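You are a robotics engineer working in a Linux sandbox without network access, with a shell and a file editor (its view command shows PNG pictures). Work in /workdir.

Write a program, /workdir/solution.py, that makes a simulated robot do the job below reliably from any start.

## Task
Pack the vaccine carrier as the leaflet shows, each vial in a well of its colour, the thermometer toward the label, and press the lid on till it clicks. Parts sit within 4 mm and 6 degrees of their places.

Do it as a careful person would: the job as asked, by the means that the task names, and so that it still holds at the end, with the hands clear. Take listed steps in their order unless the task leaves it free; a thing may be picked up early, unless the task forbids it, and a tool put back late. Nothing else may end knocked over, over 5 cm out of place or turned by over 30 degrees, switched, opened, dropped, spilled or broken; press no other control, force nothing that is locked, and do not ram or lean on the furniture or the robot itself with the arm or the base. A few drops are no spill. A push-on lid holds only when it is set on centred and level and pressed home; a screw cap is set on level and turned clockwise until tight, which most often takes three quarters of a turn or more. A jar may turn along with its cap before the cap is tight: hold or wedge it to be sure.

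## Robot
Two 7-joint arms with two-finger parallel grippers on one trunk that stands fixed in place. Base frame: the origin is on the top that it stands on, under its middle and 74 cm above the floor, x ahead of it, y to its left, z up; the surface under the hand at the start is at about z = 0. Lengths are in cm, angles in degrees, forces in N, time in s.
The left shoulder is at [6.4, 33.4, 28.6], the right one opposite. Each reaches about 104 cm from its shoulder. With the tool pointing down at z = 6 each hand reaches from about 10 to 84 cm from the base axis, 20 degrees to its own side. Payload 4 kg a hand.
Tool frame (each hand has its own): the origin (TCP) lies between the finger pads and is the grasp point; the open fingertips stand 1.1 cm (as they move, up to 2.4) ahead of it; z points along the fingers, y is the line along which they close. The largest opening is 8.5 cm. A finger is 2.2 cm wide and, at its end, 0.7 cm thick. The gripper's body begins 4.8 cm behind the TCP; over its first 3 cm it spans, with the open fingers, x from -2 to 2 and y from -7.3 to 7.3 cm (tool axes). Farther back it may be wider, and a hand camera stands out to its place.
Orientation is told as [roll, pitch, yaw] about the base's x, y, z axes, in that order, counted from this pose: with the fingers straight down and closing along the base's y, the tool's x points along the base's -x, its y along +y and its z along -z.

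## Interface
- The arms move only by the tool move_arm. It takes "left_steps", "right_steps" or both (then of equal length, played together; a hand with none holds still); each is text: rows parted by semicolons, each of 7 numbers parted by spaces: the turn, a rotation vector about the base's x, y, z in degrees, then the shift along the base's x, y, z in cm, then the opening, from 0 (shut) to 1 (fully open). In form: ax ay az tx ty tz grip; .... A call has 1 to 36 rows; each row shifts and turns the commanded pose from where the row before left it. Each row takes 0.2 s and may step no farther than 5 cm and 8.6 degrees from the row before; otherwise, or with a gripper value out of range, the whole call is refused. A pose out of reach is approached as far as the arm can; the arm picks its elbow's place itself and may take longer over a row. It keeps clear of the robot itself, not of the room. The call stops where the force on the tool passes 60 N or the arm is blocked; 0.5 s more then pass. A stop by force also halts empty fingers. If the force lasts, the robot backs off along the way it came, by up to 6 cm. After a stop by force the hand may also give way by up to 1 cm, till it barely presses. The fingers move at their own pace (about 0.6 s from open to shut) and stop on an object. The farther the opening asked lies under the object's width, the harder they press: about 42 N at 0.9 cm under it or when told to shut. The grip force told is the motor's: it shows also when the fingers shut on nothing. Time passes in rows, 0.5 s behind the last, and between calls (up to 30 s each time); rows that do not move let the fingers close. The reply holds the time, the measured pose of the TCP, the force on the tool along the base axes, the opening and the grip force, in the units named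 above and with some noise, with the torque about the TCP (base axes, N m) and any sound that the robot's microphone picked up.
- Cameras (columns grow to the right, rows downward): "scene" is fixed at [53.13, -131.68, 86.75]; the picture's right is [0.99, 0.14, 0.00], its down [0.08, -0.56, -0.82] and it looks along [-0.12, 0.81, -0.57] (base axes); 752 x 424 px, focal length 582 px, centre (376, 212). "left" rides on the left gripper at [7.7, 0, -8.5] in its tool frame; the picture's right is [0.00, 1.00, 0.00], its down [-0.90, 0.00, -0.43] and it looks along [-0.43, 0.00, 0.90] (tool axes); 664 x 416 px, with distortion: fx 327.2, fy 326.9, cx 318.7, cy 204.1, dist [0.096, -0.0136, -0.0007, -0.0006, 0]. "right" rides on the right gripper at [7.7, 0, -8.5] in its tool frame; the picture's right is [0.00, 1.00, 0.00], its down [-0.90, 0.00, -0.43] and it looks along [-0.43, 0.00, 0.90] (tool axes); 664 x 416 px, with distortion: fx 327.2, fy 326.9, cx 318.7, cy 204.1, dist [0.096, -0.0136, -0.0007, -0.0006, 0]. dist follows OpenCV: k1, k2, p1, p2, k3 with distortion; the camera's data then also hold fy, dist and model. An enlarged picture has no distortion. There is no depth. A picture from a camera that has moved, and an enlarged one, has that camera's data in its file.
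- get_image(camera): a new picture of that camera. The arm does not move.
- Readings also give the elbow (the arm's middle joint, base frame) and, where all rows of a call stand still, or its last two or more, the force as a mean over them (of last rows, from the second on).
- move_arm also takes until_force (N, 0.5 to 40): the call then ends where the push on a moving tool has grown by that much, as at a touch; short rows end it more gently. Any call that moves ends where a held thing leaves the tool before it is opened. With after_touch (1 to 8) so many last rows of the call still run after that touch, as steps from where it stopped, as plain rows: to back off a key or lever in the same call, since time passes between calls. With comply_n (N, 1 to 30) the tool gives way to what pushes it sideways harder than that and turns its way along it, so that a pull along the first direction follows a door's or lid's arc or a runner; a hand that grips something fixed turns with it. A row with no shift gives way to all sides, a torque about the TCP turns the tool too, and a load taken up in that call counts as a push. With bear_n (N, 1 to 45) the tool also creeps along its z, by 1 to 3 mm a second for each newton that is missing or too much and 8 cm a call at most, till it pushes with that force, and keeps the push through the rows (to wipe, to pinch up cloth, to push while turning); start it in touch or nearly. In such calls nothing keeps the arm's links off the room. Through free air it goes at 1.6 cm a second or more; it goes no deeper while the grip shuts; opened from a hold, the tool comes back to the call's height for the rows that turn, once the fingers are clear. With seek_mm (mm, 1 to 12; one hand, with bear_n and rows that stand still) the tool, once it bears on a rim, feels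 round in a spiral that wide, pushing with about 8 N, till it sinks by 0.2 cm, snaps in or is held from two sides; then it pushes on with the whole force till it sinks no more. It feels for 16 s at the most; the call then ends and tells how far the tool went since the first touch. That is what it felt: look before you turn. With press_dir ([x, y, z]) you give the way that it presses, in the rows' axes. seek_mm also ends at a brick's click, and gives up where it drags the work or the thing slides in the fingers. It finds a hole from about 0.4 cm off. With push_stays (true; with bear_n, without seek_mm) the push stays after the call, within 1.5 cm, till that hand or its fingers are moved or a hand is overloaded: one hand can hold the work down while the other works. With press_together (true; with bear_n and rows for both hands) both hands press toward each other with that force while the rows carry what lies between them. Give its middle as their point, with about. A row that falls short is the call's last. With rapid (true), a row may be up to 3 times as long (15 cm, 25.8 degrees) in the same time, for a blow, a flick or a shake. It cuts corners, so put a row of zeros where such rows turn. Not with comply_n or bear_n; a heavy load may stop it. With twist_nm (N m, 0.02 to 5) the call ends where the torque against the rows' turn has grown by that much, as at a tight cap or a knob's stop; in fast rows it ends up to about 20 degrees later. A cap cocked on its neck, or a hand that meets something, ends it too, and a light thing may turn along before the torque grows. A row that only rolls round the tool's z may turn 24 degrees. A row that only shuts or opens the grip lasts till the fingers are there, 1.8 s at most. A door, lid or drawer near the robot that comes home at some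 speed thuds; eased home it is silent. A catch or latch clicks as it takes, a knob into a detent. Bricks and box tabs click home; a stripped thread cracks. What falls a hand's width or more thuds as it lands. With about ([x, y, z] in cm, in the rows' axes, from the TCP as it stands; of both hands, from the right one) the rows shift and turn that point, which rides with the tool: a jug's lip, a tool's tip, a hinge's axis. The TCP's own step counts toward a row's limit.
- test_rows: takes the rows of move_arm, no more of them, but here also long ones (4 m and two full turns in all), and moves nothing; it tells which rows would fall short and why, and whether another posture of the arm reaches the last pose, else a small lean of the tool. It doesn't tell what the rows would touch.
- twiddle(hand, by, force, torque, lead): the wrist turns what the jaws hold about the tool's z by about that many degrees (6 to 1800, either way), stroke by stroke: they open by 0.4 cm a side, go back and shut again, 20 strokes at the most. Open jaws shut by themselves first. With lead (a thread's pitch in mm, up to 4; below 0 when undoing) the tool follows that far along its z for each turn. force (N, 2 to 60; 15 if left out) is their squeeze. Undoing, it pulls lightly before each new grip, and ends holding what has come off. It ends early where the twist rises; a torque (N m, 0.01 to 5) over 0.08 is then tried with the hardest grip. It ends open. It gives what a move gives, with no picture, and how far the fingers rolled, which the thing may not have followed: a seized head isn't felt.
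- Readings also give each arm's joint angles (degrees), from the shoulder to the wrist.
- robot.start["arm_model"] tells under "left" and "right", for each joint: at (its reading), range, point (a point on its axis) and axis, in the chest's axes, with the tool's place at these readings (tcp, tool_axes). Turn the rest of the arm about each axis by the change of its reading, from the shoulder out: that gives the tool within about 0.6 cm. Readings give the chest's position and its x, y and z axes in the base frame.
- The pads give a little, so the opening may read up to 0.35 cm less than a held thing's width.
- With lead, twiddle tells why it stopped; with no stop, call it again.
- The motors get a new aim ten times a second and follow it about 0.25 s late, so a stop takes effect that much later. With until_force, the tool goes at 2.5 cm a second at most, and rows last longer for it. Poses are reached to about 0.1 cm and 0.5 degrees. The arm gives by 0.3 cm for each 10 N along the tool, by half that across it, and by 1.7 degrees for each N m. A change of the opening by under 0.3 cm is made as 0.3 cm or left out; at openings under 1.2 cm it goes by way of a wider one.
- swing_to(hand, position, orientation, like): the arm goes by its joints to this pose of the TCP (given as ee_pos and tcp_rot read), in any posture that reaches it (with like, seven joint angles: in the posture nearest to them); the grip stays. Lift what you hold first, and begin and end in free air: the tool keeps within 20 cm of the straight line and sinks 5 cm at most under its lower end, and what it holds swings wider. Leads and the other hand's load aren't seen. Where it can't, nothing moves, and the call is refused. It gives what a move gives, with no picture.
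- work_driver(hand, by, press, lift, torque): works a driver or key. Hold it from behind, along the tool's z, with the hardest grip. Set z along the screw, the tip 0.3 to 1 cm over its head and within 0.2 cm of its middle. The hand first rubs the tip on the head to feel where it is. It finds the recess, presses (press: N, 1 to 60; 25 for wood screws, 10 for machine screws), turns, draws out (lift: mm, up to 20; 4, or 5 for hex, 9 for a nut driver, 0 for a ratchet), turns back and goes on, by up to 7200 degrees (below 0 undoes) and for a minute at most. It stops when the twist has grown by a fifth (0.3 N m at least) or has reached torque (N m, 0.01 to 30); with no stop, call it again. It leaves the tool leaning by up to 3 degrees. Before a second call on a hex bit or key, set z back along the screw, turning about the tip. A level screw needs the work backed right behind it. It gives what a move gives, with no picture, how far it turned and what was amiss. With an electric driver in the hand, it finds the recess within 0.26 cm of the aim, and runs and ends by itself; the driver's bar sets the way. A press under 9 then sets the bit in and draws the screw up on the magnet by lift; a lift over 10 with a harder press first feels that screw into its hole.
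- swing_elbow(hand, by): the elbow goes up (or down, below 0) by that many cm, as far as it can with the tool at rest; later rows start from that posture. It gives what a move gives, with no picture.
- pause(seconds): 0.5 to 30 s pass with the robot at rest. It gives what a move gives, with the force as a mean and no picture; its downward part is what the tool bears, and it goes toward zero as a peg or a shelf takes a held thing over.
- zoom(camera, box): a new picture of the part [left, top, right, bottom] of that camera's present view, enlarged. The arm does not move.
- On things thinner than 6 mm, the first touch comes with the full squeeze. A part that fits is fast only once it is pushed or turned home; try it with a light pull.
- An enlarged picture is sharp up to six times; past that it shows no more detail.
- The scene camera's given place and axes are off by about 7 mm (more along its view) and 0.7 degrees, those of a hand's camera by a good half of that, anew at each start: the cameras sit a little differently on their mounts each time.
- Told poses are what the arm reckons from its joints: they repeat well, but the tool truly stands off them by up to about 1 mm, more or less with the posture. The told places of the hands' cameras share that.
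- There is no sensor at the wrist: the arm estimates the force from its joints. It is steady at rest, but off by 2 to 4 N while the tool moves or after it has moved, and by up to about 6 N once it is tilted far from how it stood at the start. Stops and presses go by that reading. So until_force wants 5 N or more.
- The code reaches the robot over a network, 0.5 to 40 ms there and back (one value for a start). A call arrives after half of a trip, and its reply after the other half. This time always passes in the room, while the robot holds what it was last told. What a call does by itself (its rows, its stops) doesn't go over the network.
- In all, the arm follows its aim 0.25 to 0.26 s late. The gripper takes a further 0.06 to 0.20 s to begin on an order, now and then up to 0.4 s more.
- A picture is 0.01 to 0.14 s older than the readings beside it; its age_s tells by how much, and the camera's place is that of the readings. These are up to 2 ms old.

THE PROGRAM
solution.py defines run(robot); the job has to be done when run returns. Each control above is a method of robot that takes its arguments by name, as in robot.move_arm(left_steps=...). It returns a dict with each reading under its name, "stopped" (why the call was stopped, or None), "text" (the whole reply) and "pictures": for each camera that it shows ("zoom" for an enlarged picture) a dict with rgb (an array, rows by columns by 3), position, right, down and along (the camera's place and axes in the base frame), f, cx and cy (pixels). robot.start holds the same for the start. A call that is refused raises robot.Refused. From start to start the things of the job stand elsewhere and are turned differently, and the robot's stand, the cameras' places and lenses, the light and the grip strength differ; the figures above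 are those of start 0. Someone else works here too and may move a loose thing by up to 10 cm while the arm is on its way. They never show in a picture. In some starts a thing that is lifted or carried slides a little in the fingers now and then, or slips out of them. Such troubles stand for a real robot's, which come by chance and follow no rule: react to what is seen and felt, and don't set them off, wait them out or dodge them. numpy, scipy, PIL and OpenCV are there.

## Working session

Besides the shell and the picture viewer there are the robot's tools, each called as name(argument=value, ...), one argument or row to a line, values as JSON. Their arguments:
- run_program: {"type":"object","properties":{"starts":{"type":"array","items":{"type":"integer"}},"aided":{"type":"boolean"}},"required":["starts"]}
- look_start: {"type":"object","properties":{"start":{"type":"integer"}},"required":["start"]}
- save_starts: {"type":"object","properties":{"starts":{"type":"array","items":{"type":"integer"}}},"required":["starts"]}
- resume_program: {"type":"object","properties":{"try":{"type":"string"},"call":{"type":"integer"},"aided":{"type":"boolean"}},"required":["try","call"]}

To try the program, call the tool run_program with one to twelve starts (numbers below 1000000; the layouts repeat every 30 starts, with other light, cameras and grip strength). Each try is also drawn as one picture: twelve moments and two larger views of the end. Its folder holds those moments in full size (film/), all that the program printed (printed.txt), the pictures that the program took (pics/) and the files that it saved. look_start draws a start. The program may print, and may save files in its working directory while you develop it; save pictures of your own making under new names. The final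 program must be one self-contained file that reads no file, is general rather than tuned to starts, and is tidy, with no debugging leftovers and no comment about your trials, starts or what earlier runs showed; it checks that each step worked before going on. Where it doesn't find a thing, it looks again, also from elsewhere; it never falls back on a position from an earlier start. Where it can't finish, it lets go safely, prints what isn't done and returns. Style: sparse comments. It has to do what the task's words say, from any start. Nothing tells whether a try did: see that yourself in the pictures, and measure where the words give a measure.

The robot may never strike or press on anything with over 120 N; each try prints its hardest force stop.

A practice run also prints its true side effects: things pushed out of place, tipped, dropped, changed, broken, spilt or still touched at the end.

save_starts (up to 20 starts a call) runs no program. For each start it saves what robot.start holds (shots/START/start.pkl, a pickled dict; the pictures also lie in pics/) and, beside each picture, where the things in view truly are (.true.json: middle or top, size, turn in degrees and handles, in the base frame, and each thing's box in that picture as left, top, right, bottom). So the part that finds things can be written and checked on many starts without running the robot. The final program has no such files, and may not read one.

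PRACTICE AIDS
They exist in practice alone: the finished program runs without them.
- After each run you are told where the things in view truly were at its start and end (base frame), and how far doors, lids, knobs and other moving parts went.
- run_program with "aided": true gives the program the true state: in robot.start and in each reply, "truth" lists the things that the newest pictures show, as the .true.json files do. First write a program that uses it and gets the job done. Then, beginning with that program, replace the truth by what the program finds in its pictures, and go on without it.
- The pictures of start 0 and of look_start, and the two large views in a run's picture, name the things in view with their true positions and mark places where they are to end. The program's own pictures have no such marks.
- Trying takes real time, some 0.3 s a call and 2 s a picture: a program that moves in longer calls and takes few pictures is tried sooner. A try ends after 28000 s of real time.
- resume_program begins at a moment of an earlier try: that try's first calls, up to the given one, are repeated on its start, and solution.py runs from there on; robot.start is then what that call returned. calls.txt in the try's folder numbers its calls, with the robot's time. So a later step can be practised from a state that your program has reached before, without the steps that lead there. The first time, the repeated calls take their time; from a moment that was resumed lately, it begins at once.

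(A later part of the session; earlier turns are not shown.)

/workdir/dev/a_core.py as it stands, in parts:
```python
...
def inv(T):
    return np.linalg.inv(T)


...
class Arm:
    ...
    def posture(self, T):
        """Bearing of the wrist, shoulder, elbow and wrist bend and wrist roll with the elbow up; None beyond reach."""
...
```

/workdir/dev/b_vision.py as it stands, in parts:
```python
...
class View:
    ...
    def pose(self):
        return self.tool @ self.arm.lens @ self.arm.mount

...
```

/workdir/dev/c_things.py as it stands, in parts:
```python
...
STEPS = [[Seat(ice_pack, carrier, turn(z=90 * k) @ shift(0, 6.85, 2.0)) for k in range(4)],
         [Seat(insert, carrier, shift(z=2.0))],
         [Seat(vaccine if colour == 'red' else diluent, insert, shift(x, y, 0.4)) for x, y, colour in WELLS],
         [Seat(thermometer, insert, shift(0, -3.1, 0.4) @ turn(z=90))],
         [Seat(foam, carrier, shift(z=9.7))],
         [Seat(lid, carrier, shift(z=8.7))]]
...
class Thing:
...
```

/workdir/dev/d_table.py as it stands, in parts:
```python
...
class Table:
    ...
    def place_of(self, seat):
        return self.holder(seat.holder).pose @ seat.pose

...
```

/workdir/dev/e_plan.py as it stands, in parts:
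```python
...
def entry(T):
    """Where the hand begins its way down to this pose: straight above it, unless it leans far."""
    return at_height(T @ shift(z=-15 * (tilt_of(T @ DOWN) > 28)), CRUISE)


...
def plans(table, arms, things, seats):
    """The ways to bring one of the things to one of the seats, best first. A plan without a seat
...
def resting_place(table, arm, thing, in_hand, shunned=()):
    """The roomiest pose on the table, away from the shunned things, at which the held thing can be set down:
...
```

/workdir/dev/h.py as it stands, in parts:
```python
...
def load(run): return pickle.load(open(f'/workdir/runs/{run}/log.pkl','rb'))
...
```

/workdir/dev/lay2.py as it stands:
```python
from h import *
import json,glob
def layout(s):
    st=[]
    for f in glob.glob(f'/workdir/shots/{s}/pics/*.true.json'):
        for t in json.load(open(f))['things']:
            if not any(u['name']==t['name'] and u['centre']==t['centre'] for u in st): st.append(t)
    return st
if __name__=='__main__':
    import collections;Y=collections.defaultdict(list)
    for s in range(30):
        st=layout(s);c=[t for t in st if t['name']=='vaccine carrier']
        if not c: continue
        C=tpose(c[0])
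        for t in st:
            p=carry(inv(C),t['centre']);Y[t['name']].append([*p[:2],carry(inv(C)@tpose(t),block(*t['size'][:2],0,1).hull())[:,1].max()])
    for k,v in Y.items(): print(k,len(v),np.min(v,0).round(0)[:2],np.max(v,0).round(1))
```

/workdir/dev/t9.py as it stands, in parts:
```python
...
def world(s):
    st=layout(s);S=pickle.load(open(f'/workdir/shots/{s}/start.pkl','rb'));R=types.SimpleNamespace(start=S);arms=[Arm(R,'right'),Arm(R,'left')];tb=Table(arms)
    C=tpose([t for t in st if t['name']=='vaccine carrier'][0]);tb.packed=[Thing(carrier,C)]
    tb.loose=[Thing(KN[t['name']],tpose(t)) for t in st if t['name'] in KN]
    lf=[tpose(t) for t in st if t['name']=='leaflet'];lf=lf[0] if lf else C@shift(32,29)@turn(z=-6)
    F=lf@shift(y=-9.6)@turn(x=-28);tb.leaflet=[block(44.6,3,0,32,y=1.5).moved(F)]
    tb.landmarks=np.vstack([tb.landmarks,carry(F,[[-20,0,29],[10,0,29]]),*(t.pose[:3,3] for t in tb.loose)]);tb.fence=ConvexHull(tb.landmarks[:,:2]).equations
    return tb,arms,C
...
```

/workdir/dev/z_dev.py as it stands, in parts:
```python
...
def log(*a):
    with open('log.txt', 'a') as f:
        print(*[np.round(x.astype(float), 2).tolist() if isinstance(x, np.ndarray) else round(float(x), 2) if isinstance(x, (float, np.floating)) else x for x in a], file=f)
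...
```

```bash
cd /workdir/runs; ls -d 052*; cd 052*; cat printed.txt | head -30; cut -c1-200 log.txt | head -120; ls *.pkl; cat /workdir/dev/z_dev.py; cat /workdir/dev/build.py
```

```text
052_start10
Setback: the diluent vial cannot be reached.
Setback: the right arm was stopped: fell short.
Setback: the right arm was stopped: fell short.
Setback: the right arm was stopped: fell short.
Setback: the right arm was stopped: fell short.
Setback: the right arm was stopped: fell short.
Setback: the right arm was stopped: fell short.
Setback: the right arm was stopped: fell short.
Setback: the right arm was stopped: fell short.
Setback: the right arm was stopped: fell short.
Setback: the right arm was stopped: fell short.
Setback: the right arm was stopped: fell short.
Setback: the right arm was stopped: fell short.
Giving up. Not packed: vaccine vial, diluent vial, thermometer, foam pad, lid
  #0 views_from cpu 0.43 call 161 [6.0, -4.0, -16.0]
  #1 views_from cpu 0.5 call 163 [-12.0, -4.0, 4.0]
  #2 views_from cpu 0.56 call 165 [-12.0, -4.0, 4.0]
  #3 views_from cpu 0.62 call 167 [0.0, -4.0, -8.0]
  #4 views_from cpu 0.67 call 169 [12.0, -4.0, -20.0]
  #5 views_from cpu 0.73 call 171 [25.0, -5.0, -34.0]
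  #6 views_from cpu 0.79 call 173 [25.0, -5.0, -34.0]
  #7 views_from cpu 1.24 call 175 [-25.0, -18.0, 3.0]
  #8 views_from cpu 1.3 call 177 [-10.0, 8.0, -5.0]
  #9 views_from cpu 1.36 call 179 [17.0, 24.0, -30.0]
  #10 views_from cpu 1.42 call 181 [22.0, -5.0, -48.0]
  #11 views_from cpu 1.5 call 183 [-27.0, -4.0, -60.0]
  #12 views_from cpu 1.57 call 185 [-15.0, -3.0, -31.0]
calibrated right [27.93, -21.49, -0.0] 0.84 [-0.12, 0.39, 0.61] [0.15, 0.46, -0.45]
label [0.0, 0.0, 0.0, 0.16]
   found lid [35.11, 8.65, 4.78] 0.0 0.84 9
   found ice pack [46.31, -26.81, 5.26] 0.0 0.79 11
   found ice pack [60.72, -46.16, 4.95] 0.0 0.82 6
   found ice pack [54.25, -35.82, 5.3] 0.0 0.73 7
   found ice pack [51.18, -30.41, 5.25] 0.0 0.63 6
   found vial insert [10.35, -11.55, 3.7] 0.0 0.73 10
   found foam pad [39.98, -52.88, 1.83] 0.0 0.91 7
   found thermometer [13.64, 7.45, 3.52] 0.0 0.66 4
   found vaccine vial [42.79, -16.79, 2.6] 0.0 0.82 11
   found vaccine vial [20.01, -0.12, 1.33] 92.44 0.87 9
   found diluent vial [15.91, 14.41, 2.48] 0.0 0.75 4
   found diluent vial [57.4, -4.15, 1.55] 85.98 0.56 4
  #13 views_from cpu 31.26 call 187 [-11.0, 1.0, -67.0]
  #14 views_from cpu 31.33 call 189 [8.0, 40.0, -76.0]
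  #15 views_from cpu 31.39 call 191 [32.0, 54.0, -87.0]
  #16 views_from cpu 31.46 call 193 [36.0, 59.0, -106.0]
  #17 views_from cpu 31.56 call 196 [-5.0, 40.0, -47.0]
  #18 views_from cpu 31.65 call 199 [-1.0, 64.0, -98.0]
   found lid [35.13, 8.57, 4.82] 0.0 0.75 14
   found ice pack [60.72, -46.16, 4.95] 0.0 0.82 6
   found ice pack [46.3, -26.81, 5.27] 0.0 0.74 11
   found ice pack [54.25, -35.82, 5.3] 0.0 0.7 7
   found ice pack [51.17, -30.42, 5.26] 0.0 0.6 6
   found vial insert [10.35, -11.6, 3.74] 0.0 0.73 14
   found foam pad [39.98, -52.88, 1.83] 0.0 0.91 7
   found thermometer [13.6, 7.44, 3.48] 0.0 0.74 8
   found vaccine vial [42.75, -16.83, 2.64] 0.0 0.83 14
   found vaccine vial [20.03, -0.13, 1.35] 90.36 0.89 9
   found diluent vial [15.89, 14.36, 2.57] 0.0 0.8 7
   found diluent vial [57.57, -4.2, 1.39] 82.86 0.66 4
stock [('lid', 35.1, 8.6, 4.8, 0), ('ice ', 60.7, -46.2, 4.9, 0), ('ice ', 46.3, -26.8, 5.3, 0), ('ice ', 54.2, -35.8, 5.3, 0), ('ice ', 51.2, -30.4, 5.3, 0), ('vial', 10.4, -11.6, 3.7, 0), ('foam', 4
-- snapshot 199
== plan ice pack [60.72, -46.16, 0.18] right 5.2 0 lean 12 0.0 tilt 0.0 
  #19 sight cpu 66.63 call 204 [-18.0, 29.0, -2.0]
   sight 0.1 0.01 1.0 [101.0] e[0.03,0.18,0.15,-0.2]
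  #20 sight cpu 66.88 call 206 [-18.0, 35.0, -3.0]
   sight 0.01 0.02 1.0 [163.0] e[0.03,0.19,0.15,-0.3]
   grip 2.8 38.8
  #21 gripped_pose cpu 67.16 call 215 [-18.0, 39.0, -3.0]
   gripped [-0.04, -0.15, -0.01] 0.9 [153.0] e[-0.02,0.24,0.15,-0.3]
  #22 align cpu 67.29 call 220 [-15.0, 13.0, -42.0]
   in hand [-0.05, 0.01, 0.09] [0.05, -0.0, -0.04] 0.97 [117.0] w 2.8 e[-0.03,-0.08,0.18,-0.0]
   carrier [0.02, 0.02] 0.03 1.0 [92.0]
   lower 6 7.44 [-0.04, -0.06] [0.5, -1.5, -2.9] w 2.8
   lower 9 0.26 [-0.04, -0.03] [-1.5, -1.7, -3.1] w 2.8
  #23 views_from cpu 67.47 call 230 [-34.0, 14.0, -40.0]
   carrier [0.07, -0.01] 0.04 0.97 [144.0]
   audit ice pack [-0.05, 0.05, 0.0] [0.0, -0.0, -1.0] 0.8 [86.0] TRUE e[0.03,-0.1,-0.03,0.2]
-- snapshot 230
== plan ice pack [54.25, -35.82, 0.53] right 4.91 0 lean 0 0.0 tilt 0.0 
  #24 sight cpu 68.35 call 235 [9.0, 27.0, 20.0]
   sight 0.03 0.07 0.78 [109.0] e[0.06,0.06,0.1,0.3]
  #25 sight cpu 68.54 call 237 [8.0, 34.0, 18.0]
   sight 0.05 0.06 0.99 [166.0] e[0.07,0.02,0.1,0.3]
   grip 2.8 38.0
  #26 gripped_pose cpu 68.79 call 244 [8.0, 36.0, 18.0]
   gripped [-0.05, -0.09, -0.0] 0.87 [155.0] e[0.17,-0.02,0.1,0.1]
  #27 align cpu 68.93 call 251 [3.0, 2.0, -11.0]
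   in hand [-0.08, 0.01, 0.12] [0.22, -0.22, 0.11] 0.96 [154.0] w 2.8 e[-0.03,0.14,0.2,0.1]
   carrier [-0.1, 0.07] 0.92 0.81 [159.0]
   lower 6 7.43 [-0.09, 0.03] [0.6, 1.4, -4.2] w 2.8
   lower 9 7.34 [0.05, 0.08] [0.4, 0.5, -2.5] w 2.8
  #28 align cpu 69.14 call 259 [3.0, 2.0, -10.0]
   in hand [-0.01, -0.0, 0.01] [0.09, -0.52, -0.02] 0.96 [153.0] w 2.8 e[-0.05,0.12,0.2,0.1]
   carrier [-0.01, -0.02] -0.13 0.77 [165.0]
   lower 6 7.49 [0.04, 0.02] [1.6, 0.5, -4.6] w 2.8
   lower 9 7.44 [0.01, 0.02] [1.8, 0.8, -4.4] w 2.8
  #29 align cpu 69.34 call 267 [3.0, 2.0, -10.0]
   in hand [0.0, -0.0, -0.0] [0.01, -0.01, 0.0] 0.97 [153.0] w 2.8 e[0.05,0.16,0.21,0.2]
   carrier [-0.01, 0.01] -0.21 0.81 [177.0]
   lower 6 0.24 [-0.04, 0.03] [1.0, 0.1, -5.7] w 2.8
  #30 views_from cpu 69.57 call 277 [12.0, -13.0, 20.0]
   carrier [0.09, -0.03] -0.58 0.93 [245.0]
   audit ice pack [0.12, 0.01, 0.0] [0.0, 0.0, 0.7] 0.81 [88.0] TRUE e[0.15,0.05,-0.03,-0.8]
-- snapshot 277
== plan ice pack [51.17, -30.42, 0.49] right 4.65 0 lean -12 0.0 tilt 0.0 
  #31 sight cpu 70.36 call 282 [8.0, 17.0, 14.0]
   sight 0.05 0.0 0.87 [120.0] e[0.09,0.03,0.06,0.2]
  #32 sight cpu 70.5 call 284 [5.0, 25.0, 11.0]
   sight 0.05 0.06 0.87 [174.0] e[0.05,-0.0,0.06,0.2]
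   grip 2.8 38.3
  #33 gripped_pose cpu 70.69 call 287 [4.0, 29.0, 9.0]
   gripped [0.02, -0.03, -0.0] 0.74 [156.0] e[0.06,-0.04,0.06,0.2]
  #34 align cpu 70.86 call 293 [24.0, 6.0, -22.0]
   in hand [-0.04, -0.01, 0.16] [0.13, -0.12, 0.06] 0.97 [154.0] w 2.8 e[0.01,0.15,0.17,0.1]
   carrier [0.02, 0.01] 0.36 0.75 [149.0]
   lower 6 0.23 [-0.03, 0.04] [-0.2, -0.3, -4.3] w 2.8
  #35 views_from cpu 71.16 call 303 [31.0, -15.0, 35.0]
   carrier [-0.04, -0.05] -0.38 0.88 [327.0]
   audit ice pack [-0.11, 0.01, 0.0] [-0.0, -0.0, 0.11] 0.83 [91.0] TRUE e[-0.01,0.1,-0.03,0.1]
-- snapshot 303
== plan ice pack [46.3, -26.81, 0.5] right 4.53 0 lean 12 0.0 tilt 0.0 
  #36 sight cpu 71.7 call 308 [-6.0, 11.0, -10.0]
   sight 0.11 0.05 0.85 [102.0] e[-0.0,0.07,0.07,0.2]
  #37 sight cpu 71.82 call 310 [-6.0, 20.0, -10.0]
   sight 0.04 0.09 0.93 [163.0] e[-0.04,0.07,0.07,0.1]
   grip 2.8 38.9
  #38 gripped_pose cpu 71.97 call 314 [-6.0, 25.0, -10.0]
   gripped [-0.11, -0.08, -0.02] 0.86 [155.0] e[-0.07,0.15,0.07,-0.3]
  #39 align cpu 72.13 call 318 [-12.0, -6.0, -15.0]
   in hand [-0.07, 0.01, 0.13] [0.06, 0.24, 0.02] 0.97 [147.0] w 2.8 e[-0.05,-0.04,0.23,0.3]
   carrier [0.02, 0.15] 0.01 0.78 [250.0]
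   lower 6 7.71 [-0.01, -0.06] [-0.6, -1.3, -4.5] w 2.8
   lower 9 0.22 [-0.09, 0.0] [-2.1, -1.8, -2.6] w 2.8
  #40 views_from cpu 72.43 call 328 [-12.0, 11.0, -13.0]
job199.pkl
job230.pkl
job277.pkl
job303.pkl
job328.pkl
job387.pkl
job413.pkl
job438.pkl
job460.pkl
job493.pkl
log.pkl

import pickle, time, traceback, sys, io
LOG = []
CALLS = [0]
def log(*a):
    with open('log.txt', 'a') as f:
        print(*[np.round(x.astype(float), 2).tolist() if isinstance(x, np.ndarray) else round(float(x), 2) if isinstance(x, (float, np.floating)) else x for x in a], file=f)
def err(kind, pose):
    ts = [t for t in LOG[-1]['truth'] or [] if kind.name in t['name'] and 'rack' not in t['name']]
    if not ts: return ''
    c = carry(pose, [0, 0, kind.height / 2]); t = min(ts, key=lambda t: np.linalg.norm(c - t['centre']))
    return 'e' + str((c - t['centre']).round(2).tolist() + [round(float(wrap(heading(pose[:3, 0]) - t['yaw'], kind.period)), 1)] * (kind.period > 15)).replace(' ', '')
def _look(self):
    reply = self.robot.get_image(camera=self.side)
    pic = dict(reply['pictures'][self.side]); pic['rgb'] = None
    tag = sys._getframe(1).f_code.co_name
    LOG.append(dict(tag=tag, cam=self.side, pic=pic, png=cv2.imencode('.png', reply['pictures'][self.side]['rgb'])[1], truth=reply.get('truth'), pose=self.pose.copy(), width=self.width, lens=self.lens, mount=self.mount.copy(), table=self.table_colour))
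    log('  #%d' % (len(LOG) - 1), tag, 'cpu', time.process_time(), 'call', CALLS[0], self.joints[:3].round())
    v = View(reply['pictures'][self.side], self); v.truth = reply.get('truth'); v.entry = LOG[-1]
    return v
Arm.look = _look
class Counted:
    def __init__(s, r): s._r = r; s.start = r.start; s.Refused = r.Refused
    def __getattr__(s, n):
        def f(**k):
            CALLS[0] += 1; r = getattr(s._r, n)(**k); s.last = r; return r
        return f
def _named(robot):
    d = {'robot': robot, **{k: v for k, v in globals().items() if isinstance(v, Kind) or isinstance(v, type) and v.__module__ == __name__}}
    d.update({f'seat{i}{j}': s for i, st in enumerate(STEPS) for j, s in enumerate(st)}); return d
def snap(job):
    ids = {id(v): k for k, v in _named(job.arm.robot).items()}
    class P(pickle.Pickler):
        def persistent_id(s, o): return ids.get(id(o))
    P(open(f'job{CALLS[0]}.pkl', 'wb')).dump(job); log('-- snapshot', CALLS[0])
def unsnap(robot, path):
    d = _named(robot)
    class U(pickle.Unpickler):
        def persistent_load(s, k): return d[k]
    return U(open(path, 'rb')).load()
if 'Job' in globals():
    _advance = Job.advance
    def advance(self, seats):
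        snap(self); _advance(self, seats)
    Job.advance = advance
_run = run
def run(robot):
    robot = Counted(robot)
    if 'fresh' in globals().get('RESUME', ''):
        robot.start['arm_model'] = {s: {'point': [[0, 0, 0], [6.4, y, 0.05]]} for s, y in (('left', 33.4), ('right', -33.4))}
        robot.start.update(robot.pause(seconds=0.5)); robot.start['pictures'] = {s: robot.get_image(camera=s)['pictures'][s] for s in ('left', 'right')}
        Job.get_ready = lambda s: None; CALLS[0] += int(RESUME.split('fresh')[-1][:-4])
    elif 'RESUME' in globals():
        job = unsnap(robot, RESUME); CALLS[0] = int(RESUME.split('job')[-1][:-4]); job.get_ready = lambda: None
        for arm in job.arms: arm.__dict__.setdefault('failed_grasps', [])
        globals().get('tweak', lambda job: 0)(job)
        def make(cls, robot): return job
        Job.__new__ = make; Job.__init__ = lambda s, r: None
        del job.get_ready; Job.get_ready = lambda s: None
    try: _run(robot)
    except Exception:
        log(traceback.format_exc()); raise
    finally: pickle.dump(LOG, open('log.pkl', 'wb'))
import sys,re
final='--final' in sys.argv
names=[a for a in sys.argv[1:] if not a.startswith('-')] or ['d_table','e_plan','f_job']
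res=[a[2:] for a in sys.argv[1:] if a.startswith('-r')]   # -r041_start7/job210
parts=['a_core','b_vision','c_things']+names+([] if final else ['z_dev'])
s=''.join(open(f'/workdir/dev/{p}.py').read() for p in parts)
if res: s+=f"RESUME='/workdir/runs/{res[0]}.pkl'\n"
if '-s' in sys.argv: s+='def _stop(self,*a):\n    for s in self.open_seats: s.clear()\nJob.pack=_stop\n'
if final: s=''.join(l for l in s.splitlines(True) if not l.rstrip().endswith('#D'))
compile(s,'solution','exec')
open('/workdir/solution.py','w').write(s);print(len(s.splitlines()),'lines')
```

```bash
cd /workdir/dev; cat t50.py; cat t9.py; cat h.py; cat t_drop.py
```

```text
from t27 import *
# coverage: a vial or thermometer lying near where it stood
def solve_it(tb,arms,th):
    r=''
    for k in range(3):
        W=plans(tb,arms,[th],[])
        if not W: return r+'NONE'
        p=W[0];tb.loose.remove(th);p.arm.width=th.kind.span(p.grip);P=resting_place(tb,p.arm,th,inv(p.grasp));tb.loose.append(th)
        r+=f'{p.arm.side[0]}{p.grip.lean}:';same=P is th.pose;th.pose=P
        if th.upright: return r+('UP' if any(w.seat for w in plans(tb,arms,[th],[s for st in STEPS for s in st if s.kind is th.kind])) else 'UPBAD')
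        if same: return r+'SAME'
    return r+'LOOP'
if __name__=='__main__':
  for s in map(int,sys.argv[1:]):
    rng=np.random.default_rng(s);out=[];t0=time.time();tb,arms,C=scene(s)
    for idx in [i for i,t in enumerate(tb.loose) if t.kind in(vaccine,diluent,thermometer)]:
        tb,arms,C=scene(s);th=tb.loose[idx];k=th.kind
        tb.packed+=[Thing(x.kind,C@x.pose) for x in STEPS[0]+STEPS[1]];tb.loose=[t for t in tb.loose if t.kind not in(ice_pack,insert) and (k is not thermometer or t.kind.period>15)]
        for n in range(200):
            P=shift(*(th.pose[:2,3]+rng.normal(0,3.5,2)),k.mishaps[0][1])@turn(z=rng.uniform(0,360))@turn(x=90)@inv(k.middle)
            if clearance(carry(P,k.skin),tb.solids(th)+tb.racks,0)>-.05: break
        th.pose=P;out.append(f'{k.name[0]}{P[:2,3].round().astype(int).tolist()}'.replace(' ','')+solve_it(tb,arms,th))
    print(s,f'{time.time()-t0:.0f}s',' '.join(out),flush=True)
from lay2 import *
import sys,time
KN={'ice pack':ice_pack,'vial insert':insert,'vaccine vial':vaccine,'diluent vial':diluent,'thermometer':thermometer,'foam pad':foam,'carrier lid':lid}
def world(s):
    st=layout(s);S=pickle.load(open(f'/workdir/shots/{s}/start.pkl','rb'));R=types.SimpleNamespace(start=S);arms=[Arm(R,'right'),Arm(R,'left')];tb=Table(arms)
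    C=tpose([t for t in st if t['name']=='vaccine carrier'][0]);tb.packed=[Thing(carrier,C)]
    tb.loose=[Thing(KN[t['name']],tpose(t)) for t in st if t['name'] in KN]
    lf=[tpose(t) for t in st if t['name']=='leaflet'];lf=lf[0] if lf else C@shift(32,29)@turn(z=-6)
    F=lf@shift(y=-9.6)@turn(x=-28);tb.leaflet=[block(44.6,3,0,32,y=1.5).moved(F)]
    tb.landmarks=np.vstack([tb.landmarks,carry(F,[[-20,0,29],[10,0,29]]),*(t.pose[:3,3] for t in tb.loose)]);tb.fence=ConvexHull(tb.landmarks[:,:2]).equations
    return tb,arms,C
if __name__=='__main__':
  for s in (map(int,sys.argv[1:]) if sys.argv[1:] else range(30)):
    tb,arms,C=world(s);arms=arms[:int(os.environ.get('ARMS',2))];out=[];t0=time.time();wall=99;at={a:a.polar(-55 if a.side=='left' else -10,36,36) for a in arms}
    for step in STEPS:
        seats=list(step);n=0
        while seats:
            things=[t for t in tb.loose if t.kind in {x.kind for x in seats}]
            if not things:
                for x in seats: tb.packed.append(Thing(x.kind,tb.place_of(x)))
                break
            W=plans(tb,arms,things,seats)
            if not W:
                out.append(f'NONE {things[0].kind.name} {things[0].pose[:2,3]}')
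                for x in seats: tb.packed.append(Thing(x.kind,tb.place_of(x)))
                break
            p=W[0];k=p.thing.kind;a=p.arm;tb.loose.remove(p.thing);p.goal=tb.place_of(p.seat)@p.in_seat if p.seat else resting_place(tb,a,p.thing,inv(p.grasp));tb.loose.append(p.thing);old=shift(*p.thing.pose[:2,3]);P,Q=p.thing.pose@p.grasp,shift(z=p.grip.short)@p.goal@p.grasp
            room=clearance(carry(P,hand_points(k.width+1.6)),tb.solids(p.thing));sl=min(a.slack(P),a.slack(Q))
            pts=hand_points(k.width+1.6);w1=way(tb,a,at[a],entry(P),pts);tb.loose.remove(p.thing)
            pts2=np.vstack([pts,carry(inv(p.grasp),k.skin)]);w2=way(tb,a,entry(P),entry(Q),pts2);at[a]=entry(Q)
            if w1 is None or w2 is None: out.append(f'NOWAY {w1 is None} {w2 is None}');w1=w1 or [P];w2=w2 or [P]
            tr=min([clearance(carry(T,pts),tb.solids()) for T in w1]+[clearance(carry(T,pts2),tb.solids()) for T in w2]);ws=min(a.slack(T) for T in w1+w2)
            wall=min(wall,44-max([carry(inv(C)@T,pts)[:,1].max() for T in w1]+[carry(inv(C)@T,pts2)[:,1].max() for T in w2]))
            if a.side=='left' or room<1 or tr<1.5 or ws<0 or p.grip.aside or abs(p.grip.lean)>28 or not p.seat: out.append(f"{k.name[:4]}:{a.side[0]} l{p.grip.lean} a{p.grip.aside:.0f} r{room:.1f} s{sl:.0f} t{tr:.1f} w{ws:.0f}"+('' if p.seat else f' STAGE{p.goal[:2,3].round()}'))
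            elif k.period==15: out.append(f'{p.grip.lean:.0f}')
            p.thing.pose=p.goal
            if p.seat: seats.remove(p.seat);tb.packed.append(p.thing)
            else: tb.loose.append(p.thing);p.thing.regripped=True
    print(s,f'{time.time()-t0:.0f}s wall {wall:.1f} |',' | '.join(out),flush=True)
import os,pickle,types
log=lambda *a:None
for f in('a_core','b_vision','c_things','d_table','e_plan'): exec(compile(open(f'/workdir/dev/{f}.py').read(),f,'exec'))
from mont import mont
def load(run): return pickle.load(open(f'/workdir/runs/{run}/log.pkl','rb'))
def tpose(t): return shift(*t['centre'][:2],t['foot_top_z'][0])@turn(z=t['yaw'])
class FakeArm:
    def __init__(s,table): s.mount=np.eye(4);s.calibrated=True;s.table_colour=table
    def view(s,e):
        if 'pose' not in e:
            r=e['read'];T=shift(*r[e['cam']+'_ee_pos']);T[:3,:3]=Rotation.from_euler('xyz',r[e['cam']+'_tcp_rot'],degrees=True).as_matrix();e['pose']=T@DOWN;e['width']=r[e['cam']+'_grip_width']
        s.lens=e.get('lens',getattr(s,'lens',inv(e['pose'])@camera_pose(e['pic'])))
        if 'png' in e: e['pic']['rgb']=cv2.imdecode(e['png'],1)
        s.pose=e['pose'];s.width=e['width'];v=View(e['pic'],s);v.e=e;return v
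def fake(L,cam='right'):
    a=FakeArm(np.median([np.median(e['pic']['rgb'][:240].reshape(-1,3),0) for e in L if e['cam']==cam and e['tag'] in('survey','carrier')],0).astype(np.float32));return a
def draw(v,shapes,solids=(),zoom=1,reach=.1,crop=None):
    im=v.raw[...,::-1].copy();m=v.clear<.5;im[m]=im[m]//2+np.array([60,0,60],np.uint8)
    im=cv2.resize(im,None,fx=zoom,fy=zoom,interpolation=cv2.INTER_CUBIC)
    E=v.edges(shapes,solids,reach)
    if len(E):
        uv=(v.project(E[:,:3])+.5)*zoom
        for p,ok,g in zip(uv,agreeing(E),E[:,6]): cv2.circle(im,(int(p[0]),int(p[1])),1,(0,255,0) if ok else (0,0,255) if np.isnan(g) else (0,255,255),-1)
        if crop:
            c=((uv.min(0)+uv.max(0))/2).astype(int);h=int(max((uv.max(0)-uv.min(0)).max()/2+10,crop/2))
            im=cv2.resize(cv2.getRectSubPix(im,(2*h,2*h),(float(c[0]),float(c[1]))),(crop,crop),interpolation=cv2.INTER_AREA)
    elif crop: im=cv2.resize(im,(crop,crop))
    return im
SH={'ice pack':PACK,'vial insert':INSERT,'vaccine vial':vial('red'),'diluent vial':vial('green'),'thermometer':THERMOMETER,'foam pad':FOAM,'carrier lid':LID,'vaccine carrier':CARRIER}
def snapshot(path):
    src=open('/workdir/dev/f_job.py').read();exec(compile(src,'f_job','exec'),globals())
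    d={'robot':None,**{k:v for k,v in globals().items() if isinstance(v,(Kind,type))}};d.update({f'seat{i}{j}':s for i,st in enumerate(STEPS) for j,s in enumerate(st)})
    class U(pickle.Unpickler):
        def persistent_load(s,k): return d[k]
    return U(open(f'/workdir/runs/{path}.pkl','rb')).load()
def vw(e):
    a=FakeArm(e['table']);a.mount=e['mount'];return a.view(e)

def run(robot):
    job=Job(robot);job.get_ready();job.survey();tb=job.table
    rng=np.random.default_rng(int(abs(tb.loose[0].pose[0,3])*100))
    plain=job.withdraw
    things=[t for t in tb.loose if t.kind is ice_pack]+[next(t for t in tb.loose if t.kind is k) for k in(vaccine,diluent,thermometer)]
    for th in things:
        a=job.arm
        try:
            tb.vacated=[np.eye(4)]
            plan=[p for p in plans(tb,[a],[th],STEPS[0] if th.kind is ice_pack else []) if job.feasible(p)][:1] if 0 else next((p for p in plans(tb,[a],[th],[])[:6] if job.feasible(p)),None)
            if plan is None: continue
            job.setbacks=1;job.withdraw=lambda:None;job.pick(plan);job.withdraw=plain
            P=a.pose;up=at_height(P,P[2,3]+6);path=straight(P,up,2.0)+straight(up,entry(P),3.0);n=len(path)
            k=int(rng.integers(n-3,n+2));job.held=None
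            if k>=n:
                a.follow(path);d=unit((tb.packed[0].pose[:3,3]-P[:3,3])*[1,1,0]);path=[shift(*(3*i*d))@a.pose@turn(z=4*i) for i in range(1,6)];k-=n
            rows=a.rows(path,a.pose)['right_steps'].split('; ')
            rows=[r if i<k else ' '.join(r.split()[:6]+['%.3f'%((a.width+1)/8.5)]) for i,r in enumerate(rows)]
            a.note(robot.move_arm(right_steps='; '.join(rows)));a.opening=a.width+1;a.set_fingers(8.5);a.line(at_height(a.pose,24))
            log('DROP',th.kind.name,th.pose[:3,3],k,len(path))
        except Setback as e:
            job.withdraw=plain;job.held=None;log('skip',e);a.set_fingers(5);job.withdraw()
    tb.loose=[];log('SWEEP',len(LOG));vs=job.sweep();seen={}
    for v in vs:
        for t in v.truth: seen[t['name'],tuple(t['centre'])]=t
    for t in seen.values():
        if t['name'] in('ice pack','thermometer') or t.get('tilt',0)>3:
            log('STATE',t['name'],t['centre'],t['yaw'],t.get('tilt'),t['foot_top_z'],len(LOG))
            if t['name'] in('ice pack','thermometer') and t.get('tilt',0)>3:
                try: job.views_of(np.array(t['centre']),34,t['yaw']+np.arange(0,360,90),-5)
                except Setback: pass
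```

```bash
cd /workdir/runs/052_start10; grep -n -v -E '^\s+#|found|carrier|sight|in hand|wells|gripped' log.txt | cut -c1-220 | sed -n '30,90p'; cat /workdir/dev/t27.py
```

```text
123:-- snapshot 328
124:== plan vial insert [10.35, -11.6, 0.14] right 4.72 0 lean 12 0.0 tilt 0.0 
129:   grip 1.35 38.8
135:   lower 6 0.26 [0.06, -0.04] [1.8, 0.1, -2.2] w 1.35
138:   audit vial insert [0.07, 0.09, 0.0] [-0.0, 0.0, 0.04] 0.93 [114.0] TRUE e[-0.08,0.07,0.0,0.2]
169:stock [('lid', 35.1, 8.6, 4.8, 0), ('foam', 39.9, -52.9, 1.9, 0), ('ther', 13.6, 7.4, 3.5, 0), ('vacc', 42.7, -16.8, 2.6, 0), ('vacc', 20.0, -0.1, 1.4, 90), ('dilu', 15.9, 14.3, 2.6, 0), ('dilu', 57.5, -4.3, 1.3, 84)
170:-- snapshot 387
171:== plan diluent vial [15.9, 14.35, 0.12] right 3.65 0 lean 19 0.0 tilt 0.0 
176:   grip 2.08 38.6
183:   lower 6 0.95 [-0.03, -0.03] [2.8, 1.3, -2.2] w 2.08
186:   audit diluent vial [1.0] TRUE e[-0.06,0.22,0.0]
187:-- snapshot 413
188:== plan vaccine vial [42.72, -16.84, 0.15] right 2.47 0 lean -19 0.0 tilt 0.0 
193:   grip 2.12 39.1
200:   lower 6 0.83 [0.02, 0.05] [1.1, 2.2, -1.8] w 2.12
203:   audit vaccine vial [1.0] TRUE e[-0.04,0.21,0.0]
204:-- snapshot 438
205:== plan vaccine vial [17.54, -0.21, 1.41] right -13.02 0 lean 90 0.0 tilt 90.7 STAGE
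210:   grip 2.35 38.5
211:   aside [4.12, 16.02, 1.26] 90.7
212:   lower 6 0.13 [-0.04, 0.1] [3.7, 0.7, 0.2] w 2.35
213:-- snapshot 460
214:SETBACK the diluent vial cannot be reached
233:   way 2 3.85 [4.5, 3.9]
235:   way 1 3.86 [4.0]
244:stock [('lid', 35.1, 8.6, 4.8, 0), ('foam', 40.0, -52.9, 1.9, 0), ('ther', 13.6, 7.4, 3.5, 0), ('vacc', 6.4, 16.9, 1.4, 92), ('dilu', 57.5, -4.3, 1.2, 82)] 1 1
245:-- snapshot 493
246:== plan vaccine vial [4.04, 16.22, 1.45] right -0.67 0 lean 60 0.35 tilt 92.08 STAGE
251:   grip 2.35 38.5
252:   aside [15.15, 20.9, 0.0] 0.0
253:   way 9 9.38 [inf, inf, inf, inf, 11.2, inf, inf, 11.4, inf]
254:   short 1.94 6.63 [2.83, 16.9, 24.0] [0.9, 17.11, 24.0] [88.0, 57.0, -67.0, 89.0, 84.0, 117.0, -145.0] [126.0, 44.0, 85.0, 86.0, 47.0]
255:   way 1 8.21 [7.0]
256:   way 6 9.38 [10.8, 9.9, inf, inf, inf, 9.9]
257:   short 8.5 4.7 [8.66, 16.53, 27.42] [0.9, 17.11, 24.0] [86.0, 45.0, -53.0, 92.0, 76.0, 105.0, -138.0] [126.0, 44.0, 85.0, 86.0, 47.0]
258:SETBACK the right arm was stopped: fell short
260:   aside [15.15, 20.9, 0.0] 0.0
261:   way 1 9.38 [9.4]
262:   short 4.67 2.83 [5.16, 16.87, 25.91] [0.9, 17.11, 24.0] [88.0, 55.0, -64.0, 89.0, 84.0, 117.0, -144.0] [126.0, 44.0, 85.0, 86.0, 47.0]
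263:   way 1 7.87 [6.6]
264:   way 6 9.38 [10.8, 9.8, inf, inf, inf, 9.9]
265:   short 4.94 7.57 [5.64, 18.32, 24.69] [0.9, 17.11, 24.0] [91.0, 49.0, -50.0, 85.0, 75.0, 105.0, -140.0] [126.0, 44.0, 85.0, 86.0, 47.0]
266:SETBACK the right arm was stopped: fell short
268:   aside [15.15, 20.9, 0.0] 0.0
269:   way 1 9.38 [9.4]
270:   short 2.49 3.6 [3.3, 17.71, 24.32] [0.9, 17.11, 24.0] [91.0, 57.0, -61.0, 85.0, 83.0, 117.0, -144.0] [126.0, 44.0, 85.0, 86.0, 47.0]
271:   way 1 8.43 [8.3]
272:   way 6 9.38 [10.8, 9.8, inf, inf, inf, 9.9]
273:   short 4.84 7.38 [5.55, 18.31, 24.65] [0.9, 17.11, 24.0] [91.0, 49.0, -50.0, 85.0, 75.0, 105.0, -140.0] [126.0, 44.0, 85.0, 86.0, 47.0]
274:SETBACK the right arm was stopped: fell short
276:   aside [15.15, 20.9, 0.0] 0.0
277:   way 1 9.38 [9.4]
278:   short 2.44 3.5 [3.24, 17.7, 24.37] [0.9, 17.11, 24.0] [91.0, 57.0, -61.0, 85.0, 83.0, 117.0, -144.0] [126.0, 44.0, 85.0, 86.0, 47.0]
279:   way 1 8.46 [8.4]
280:   way 6 9.38 [10.8, 9.9, inf, inf, inf, 9.9]
281:   short 7.39 4.21 [7.67, 16.77, 26.94] [0.9, 17.11, 24.0] [86.0, 48.0, -57.0, 91.0, 78.0, 109.0, -140.0] [126.0, 44.0, 85.0, 86.0, 47.0]
282:SETBACK the right arm was stopped: fell short
284:   aside [15.15, 20.9, 0.0] 0.0
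285:   way 1 9.38 [9.4]
286:   short 4.69 2.61 [5.21, 16.9, 25.85] [0.9, 17.11, 24.0] [88.0, 55.0, -63.0, 89.0, 83.0, 117.0, -144.0] [126.0, 44.0, 85.0, 86.0, 47.0]
287:   way 1 7.88 [6.6]
from t9 import *
def scene(s):
    tb,arms,C=world(s);st=layout(s);tb.racks=[RACK[0].moved(tpose(t)) for t in st if 'rack' in t['name']]
    F=tb.leaflet[0].pose@shift(z=16);tb.wall=[block(240,40,-40,60,y=22).moved(level(F))]
    return tb,arms,C
if __name__=='__main__':
  for s in map(int,sys.argv[1:]):
    tb,arms,C=scene(s);rng=np.random.default_rng(s);packs=[t for t in tb.loose if t.kind is ice_pack];tb.loose=[t for t in tb.loose if t not in packs]
    tb.packed+=[Thing(ice_pack,tb.place_of(x)) for x in STEPS[0][:3]];out=[];t0=time.time()
    for p in packs:
      for side in(1,-1):
        racked=p.pose[2,3]>.2
        if racked: continue
        P=at_height(p.pose,0)@turn(z=rng.normal(0,8))@shift(rng.normal(0,1),side*rng.uniform(4,8),4.0 if racked else 1.4)@turn(x=-90*side)@inv(ice_pack.middle)
        th=Thing(ice_pack,P);obs=tb.solids()+tb.racks+tb.wall
        if clearance(carry(P,ice_pack.skin),tb.solids(),0)<-.2 or (not racked and clearance(carry(P,ice_pack.skin),tb.racks,0)<-.2): continue
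        r=('R' if racked else str(p.pose[:2,3].round().astype(int).tolist()).replace(' ',''))+':'
        keep=tb.landmarks;tb.fence_in([th])
        for k in range(5):
            flat=th.middle[2,3]<1.9;x=flat and raiser(arms,lying(th),obs,0)
            if x: r+='UP'+x[0].side[0];break
            try: arm,G,arc=drag_for(tb,arms,th,obs,flat)
            except Setback: r+='BOXED';break
            r+=f'{arm.side[0]}{len(arc)},';th.pose=arc[-1]@inv(lying(th))@shift(z=1.4-th.middle[2,3])@th.pose
        out.append(r);tb.landmarks=keep
    print(s,f'{time.time()-t0:.0f}s',' '.join(out),flush=True)
```

```bash
cd /workdir/runs; python3 - <<'E'
import glob,re,collections
mx=[]
for f in glob.glob('05[01]_*/log.txt')+glob.glob('04[0-9]_*/log.txt'):
    for l in open(f):
        m=re.match(r'\s+#\d+ (\w+) cpu \S+ call \d+ \[(.*)\]',l)
        if m:
            j=[float(x) for x in m.group(2).split(',')]
            mx.append((j[0]+0,j,m.group(1),f))
mx.sort(key=lambda x:-x[0])
for x in mx[:15]: print(x)
E
grep -h "short" 04*/log.txt 05[01]*/log.txt | cut -c1-200 | head -20
cd /workdir/dev; python3 - <<'E'
import pickle
S=pickle.load(open('/workdir/shots/0/start.pkl','rb'));print(S['arm_model']['right']['range'])
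E
```

```text
(170.0, [170.0, -45.0, 87.0], 'views_from', '051_start108/log.txt')
(170.0, [170.0, -33.0, 72.0], 'views_from', '051_start108/log.txt')
(140.0, [140.0, -14.0, 60.0], 'views_from', '046_start34/log.txt')
(140.0, [140.0, -14.0, 59.0], 'views_from', '046_start34/log.txt')
(128.0, [128.0, -26.0, 88.0], 'views_from', '051_start108/log.txt')
(121.0, [121.0, -18.0, 63.0], 'views_from', '046_start34/log.txt')
(120.0, [120.0, -9.0, 47.0], 'views_from', '046_start34/log.txt')
(119.0, [119.0, -8.0, 47.0], 'views_from', '046_start34/log.txt')
(113.0, [113.0, -54.0, 48.0], 'views_from', '046_start34/log.txt')
(111.0, [111.0, -19.0, 63.0], 'views_from', '046_start34/log.txt')
(104.0, [104.0, 7.0, 25.0], 'sight', '046_start34/log.txt')
(104.0, [104.0, 7.0, 25.0], 'work', '046_start34/log.txt')
(104.0, [104.0, -11.0, 57.0], 'views_from', '046_start34/log.txt')
(102.0, [102.0, -22.0, 63.0], 'views_from', '046_start34/log.txt')
(102.0, [102.0, -44.0, 52.0], 'views_from', '046_start34/log.txt')
SETBACK the right arm was stopped: fell short
SETBACK the right arm was stopped: fell short
SETBACK the right arm was stopped: fell short
SETBACK the right arm was stopped: fell short
SETBACK the right arm was stopped: fell short
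SETBACK the right arm was stopped: fell short
SETBACK the right arm was stopped: fell short
SETBACK the right arm was stopped: fell short
SETBACK the right arm was stopped: fell short
SETBACK the right arm was stopped: fell short
SETBACK the right arm was stopped: fell short
SETBACK the right arm was stopped: fell short
SETBACK the right arm was stopped: fell short
   short 7.65 19.04 [22.44, -5.07, 24.34] [16.57, -0.17, 24.0] [176.0, -24.0, 97.0, 112.0, 25.0, 69.0, -11.0] [71.0, 17.0, 100.0, 73.0, 170.0] clock: 312.5 left_ee_pos: [34.22, -6.32, 88.6] left_tcp_r
SETBACK the right arm was stopped: fell short
   short 1.86 9.81 [30.45, -9.71, 24.36] [29.12, -8.6, 25.03] [175.0, -30.0, 95.0, 112.0, 43.0, 80.0, -140.0] [68.0, 13.0, 109.0, 70.0, 56.0] clock: 637.9 left_ee_pos: [34.03, -6.21, 88.52] left_tcp_r
SETBACK the right arm was stopped: fell short
   short 1.67 11.09 [66.39, -47.41, 23.03] [67.53, -48.63, 23.07] [-175.0, -66.0, -88.0, 47.0, -78.0, 110.0, -57.0] [-17.0, 50.0, 42.0, 89.0, 107.0] clock: 102.7 left_ee_pos: [33.93, -6.19, 88.58] lef
SETBACK the right arm was stopped: fell short
   short 3.21 21.71 [67.02, -46.6, 23.14] [69.73, -48.33, 23.17] [-176.0, -66.0, -90.0, 45.0, -77.0, 110.0, -55.0] [-16.0, 57.0, 29.0, 97.0, 120.0] clock: 148.2 left_ee_pos: [33.94, -6.21, 88.58] left
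[[-175.0, 175.0], [-126.0, 126.0], [-175.0, 175.0], [2.0, 145.0], [-175.0, 175.0], [-117.0, 117.0], [-175.0, 175.0]]
```

```bash
cd /workdir/dev; cat > t51.py <<'E'
from t9 import *
# largest wrist bearings in ordinary plans
for s in range(30):
    tb,arms,C=world(s);out=[]
    for step in STEPS:
        seats=list(step)
        while seats:
            things=[t for t in tb.loose if t.kind in {x.kind for x in seats}]
            W=things and plans(tb,arms,things,seats)
            if not W:
                for x in seats: tb.packed.append(Thing(x.kind,tb.place_of(x)))
                break
            p=W[0];a=p.arm;tb.loose.remove(p.thing);p.goal=tb.place_of(p.seat)@p.in_seat if p.seat else resting_place(tb,a,p.thing,inv(p.grasp))
            P,Q=p.thing.pose@p.grasp,p.goal@p.grasp
            out+=[(round(a.sign*a.posture(T)[0]),a.side[0],p.thing.kind.name[:4]) for T in (P,entry(P),Q)]
            p.thing.pose=p.goal
            if p.seat: seats.remove(p.seat);tb.packed.append(p.thing)
            else: tb.loose.append(p.thing);p.thing.regripped=True
    print(s,max(out),flush=True)
E
timeout 550 python3 t51.py
```

```text
0 (88, 'r', 'dilu')
1 (87, 'r', 'vacc')
2 (90, 'r', 'dilu')
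3 (85, 'r', 'vacc')
4 (90, 'r', 'dilu')
5 (84, 'r', 'dilu')
6 (85, 'r', 'vial')
7 (87, 'r', 'vial')
8 (81, 'r', 'ther')
9 (88, 'r', 'vial')
10 (91, 'r', 'vial')
11 (81, 'r', 'dilu')
12 (87, 'r', 'vacc')
13 (89, 'r', 'dilu')
14 (83, 'r', 'vacc')
15 (90, 'r', 'vial')
16 (84, 'r', 'dilu')
17 (83, 'r', 'vacc')
18 (68, 'r', 'vial')
19 (91, 'l', 'dilu')
20 (86, 'r', 'vial')
21 (69, 'r', 'vial')
22 (82, 'r', 'dilu')
23 (88, 'r', 'dilu')
24 (89, 'r', 'vacc')
25 (79, 'r', 'dilu')
26 (79, 'r', 'vial')
27 (70, 'r', 'ice ')
28 (75, 'r', 'vacc')
29 (81, 'r', 'vacc')
```

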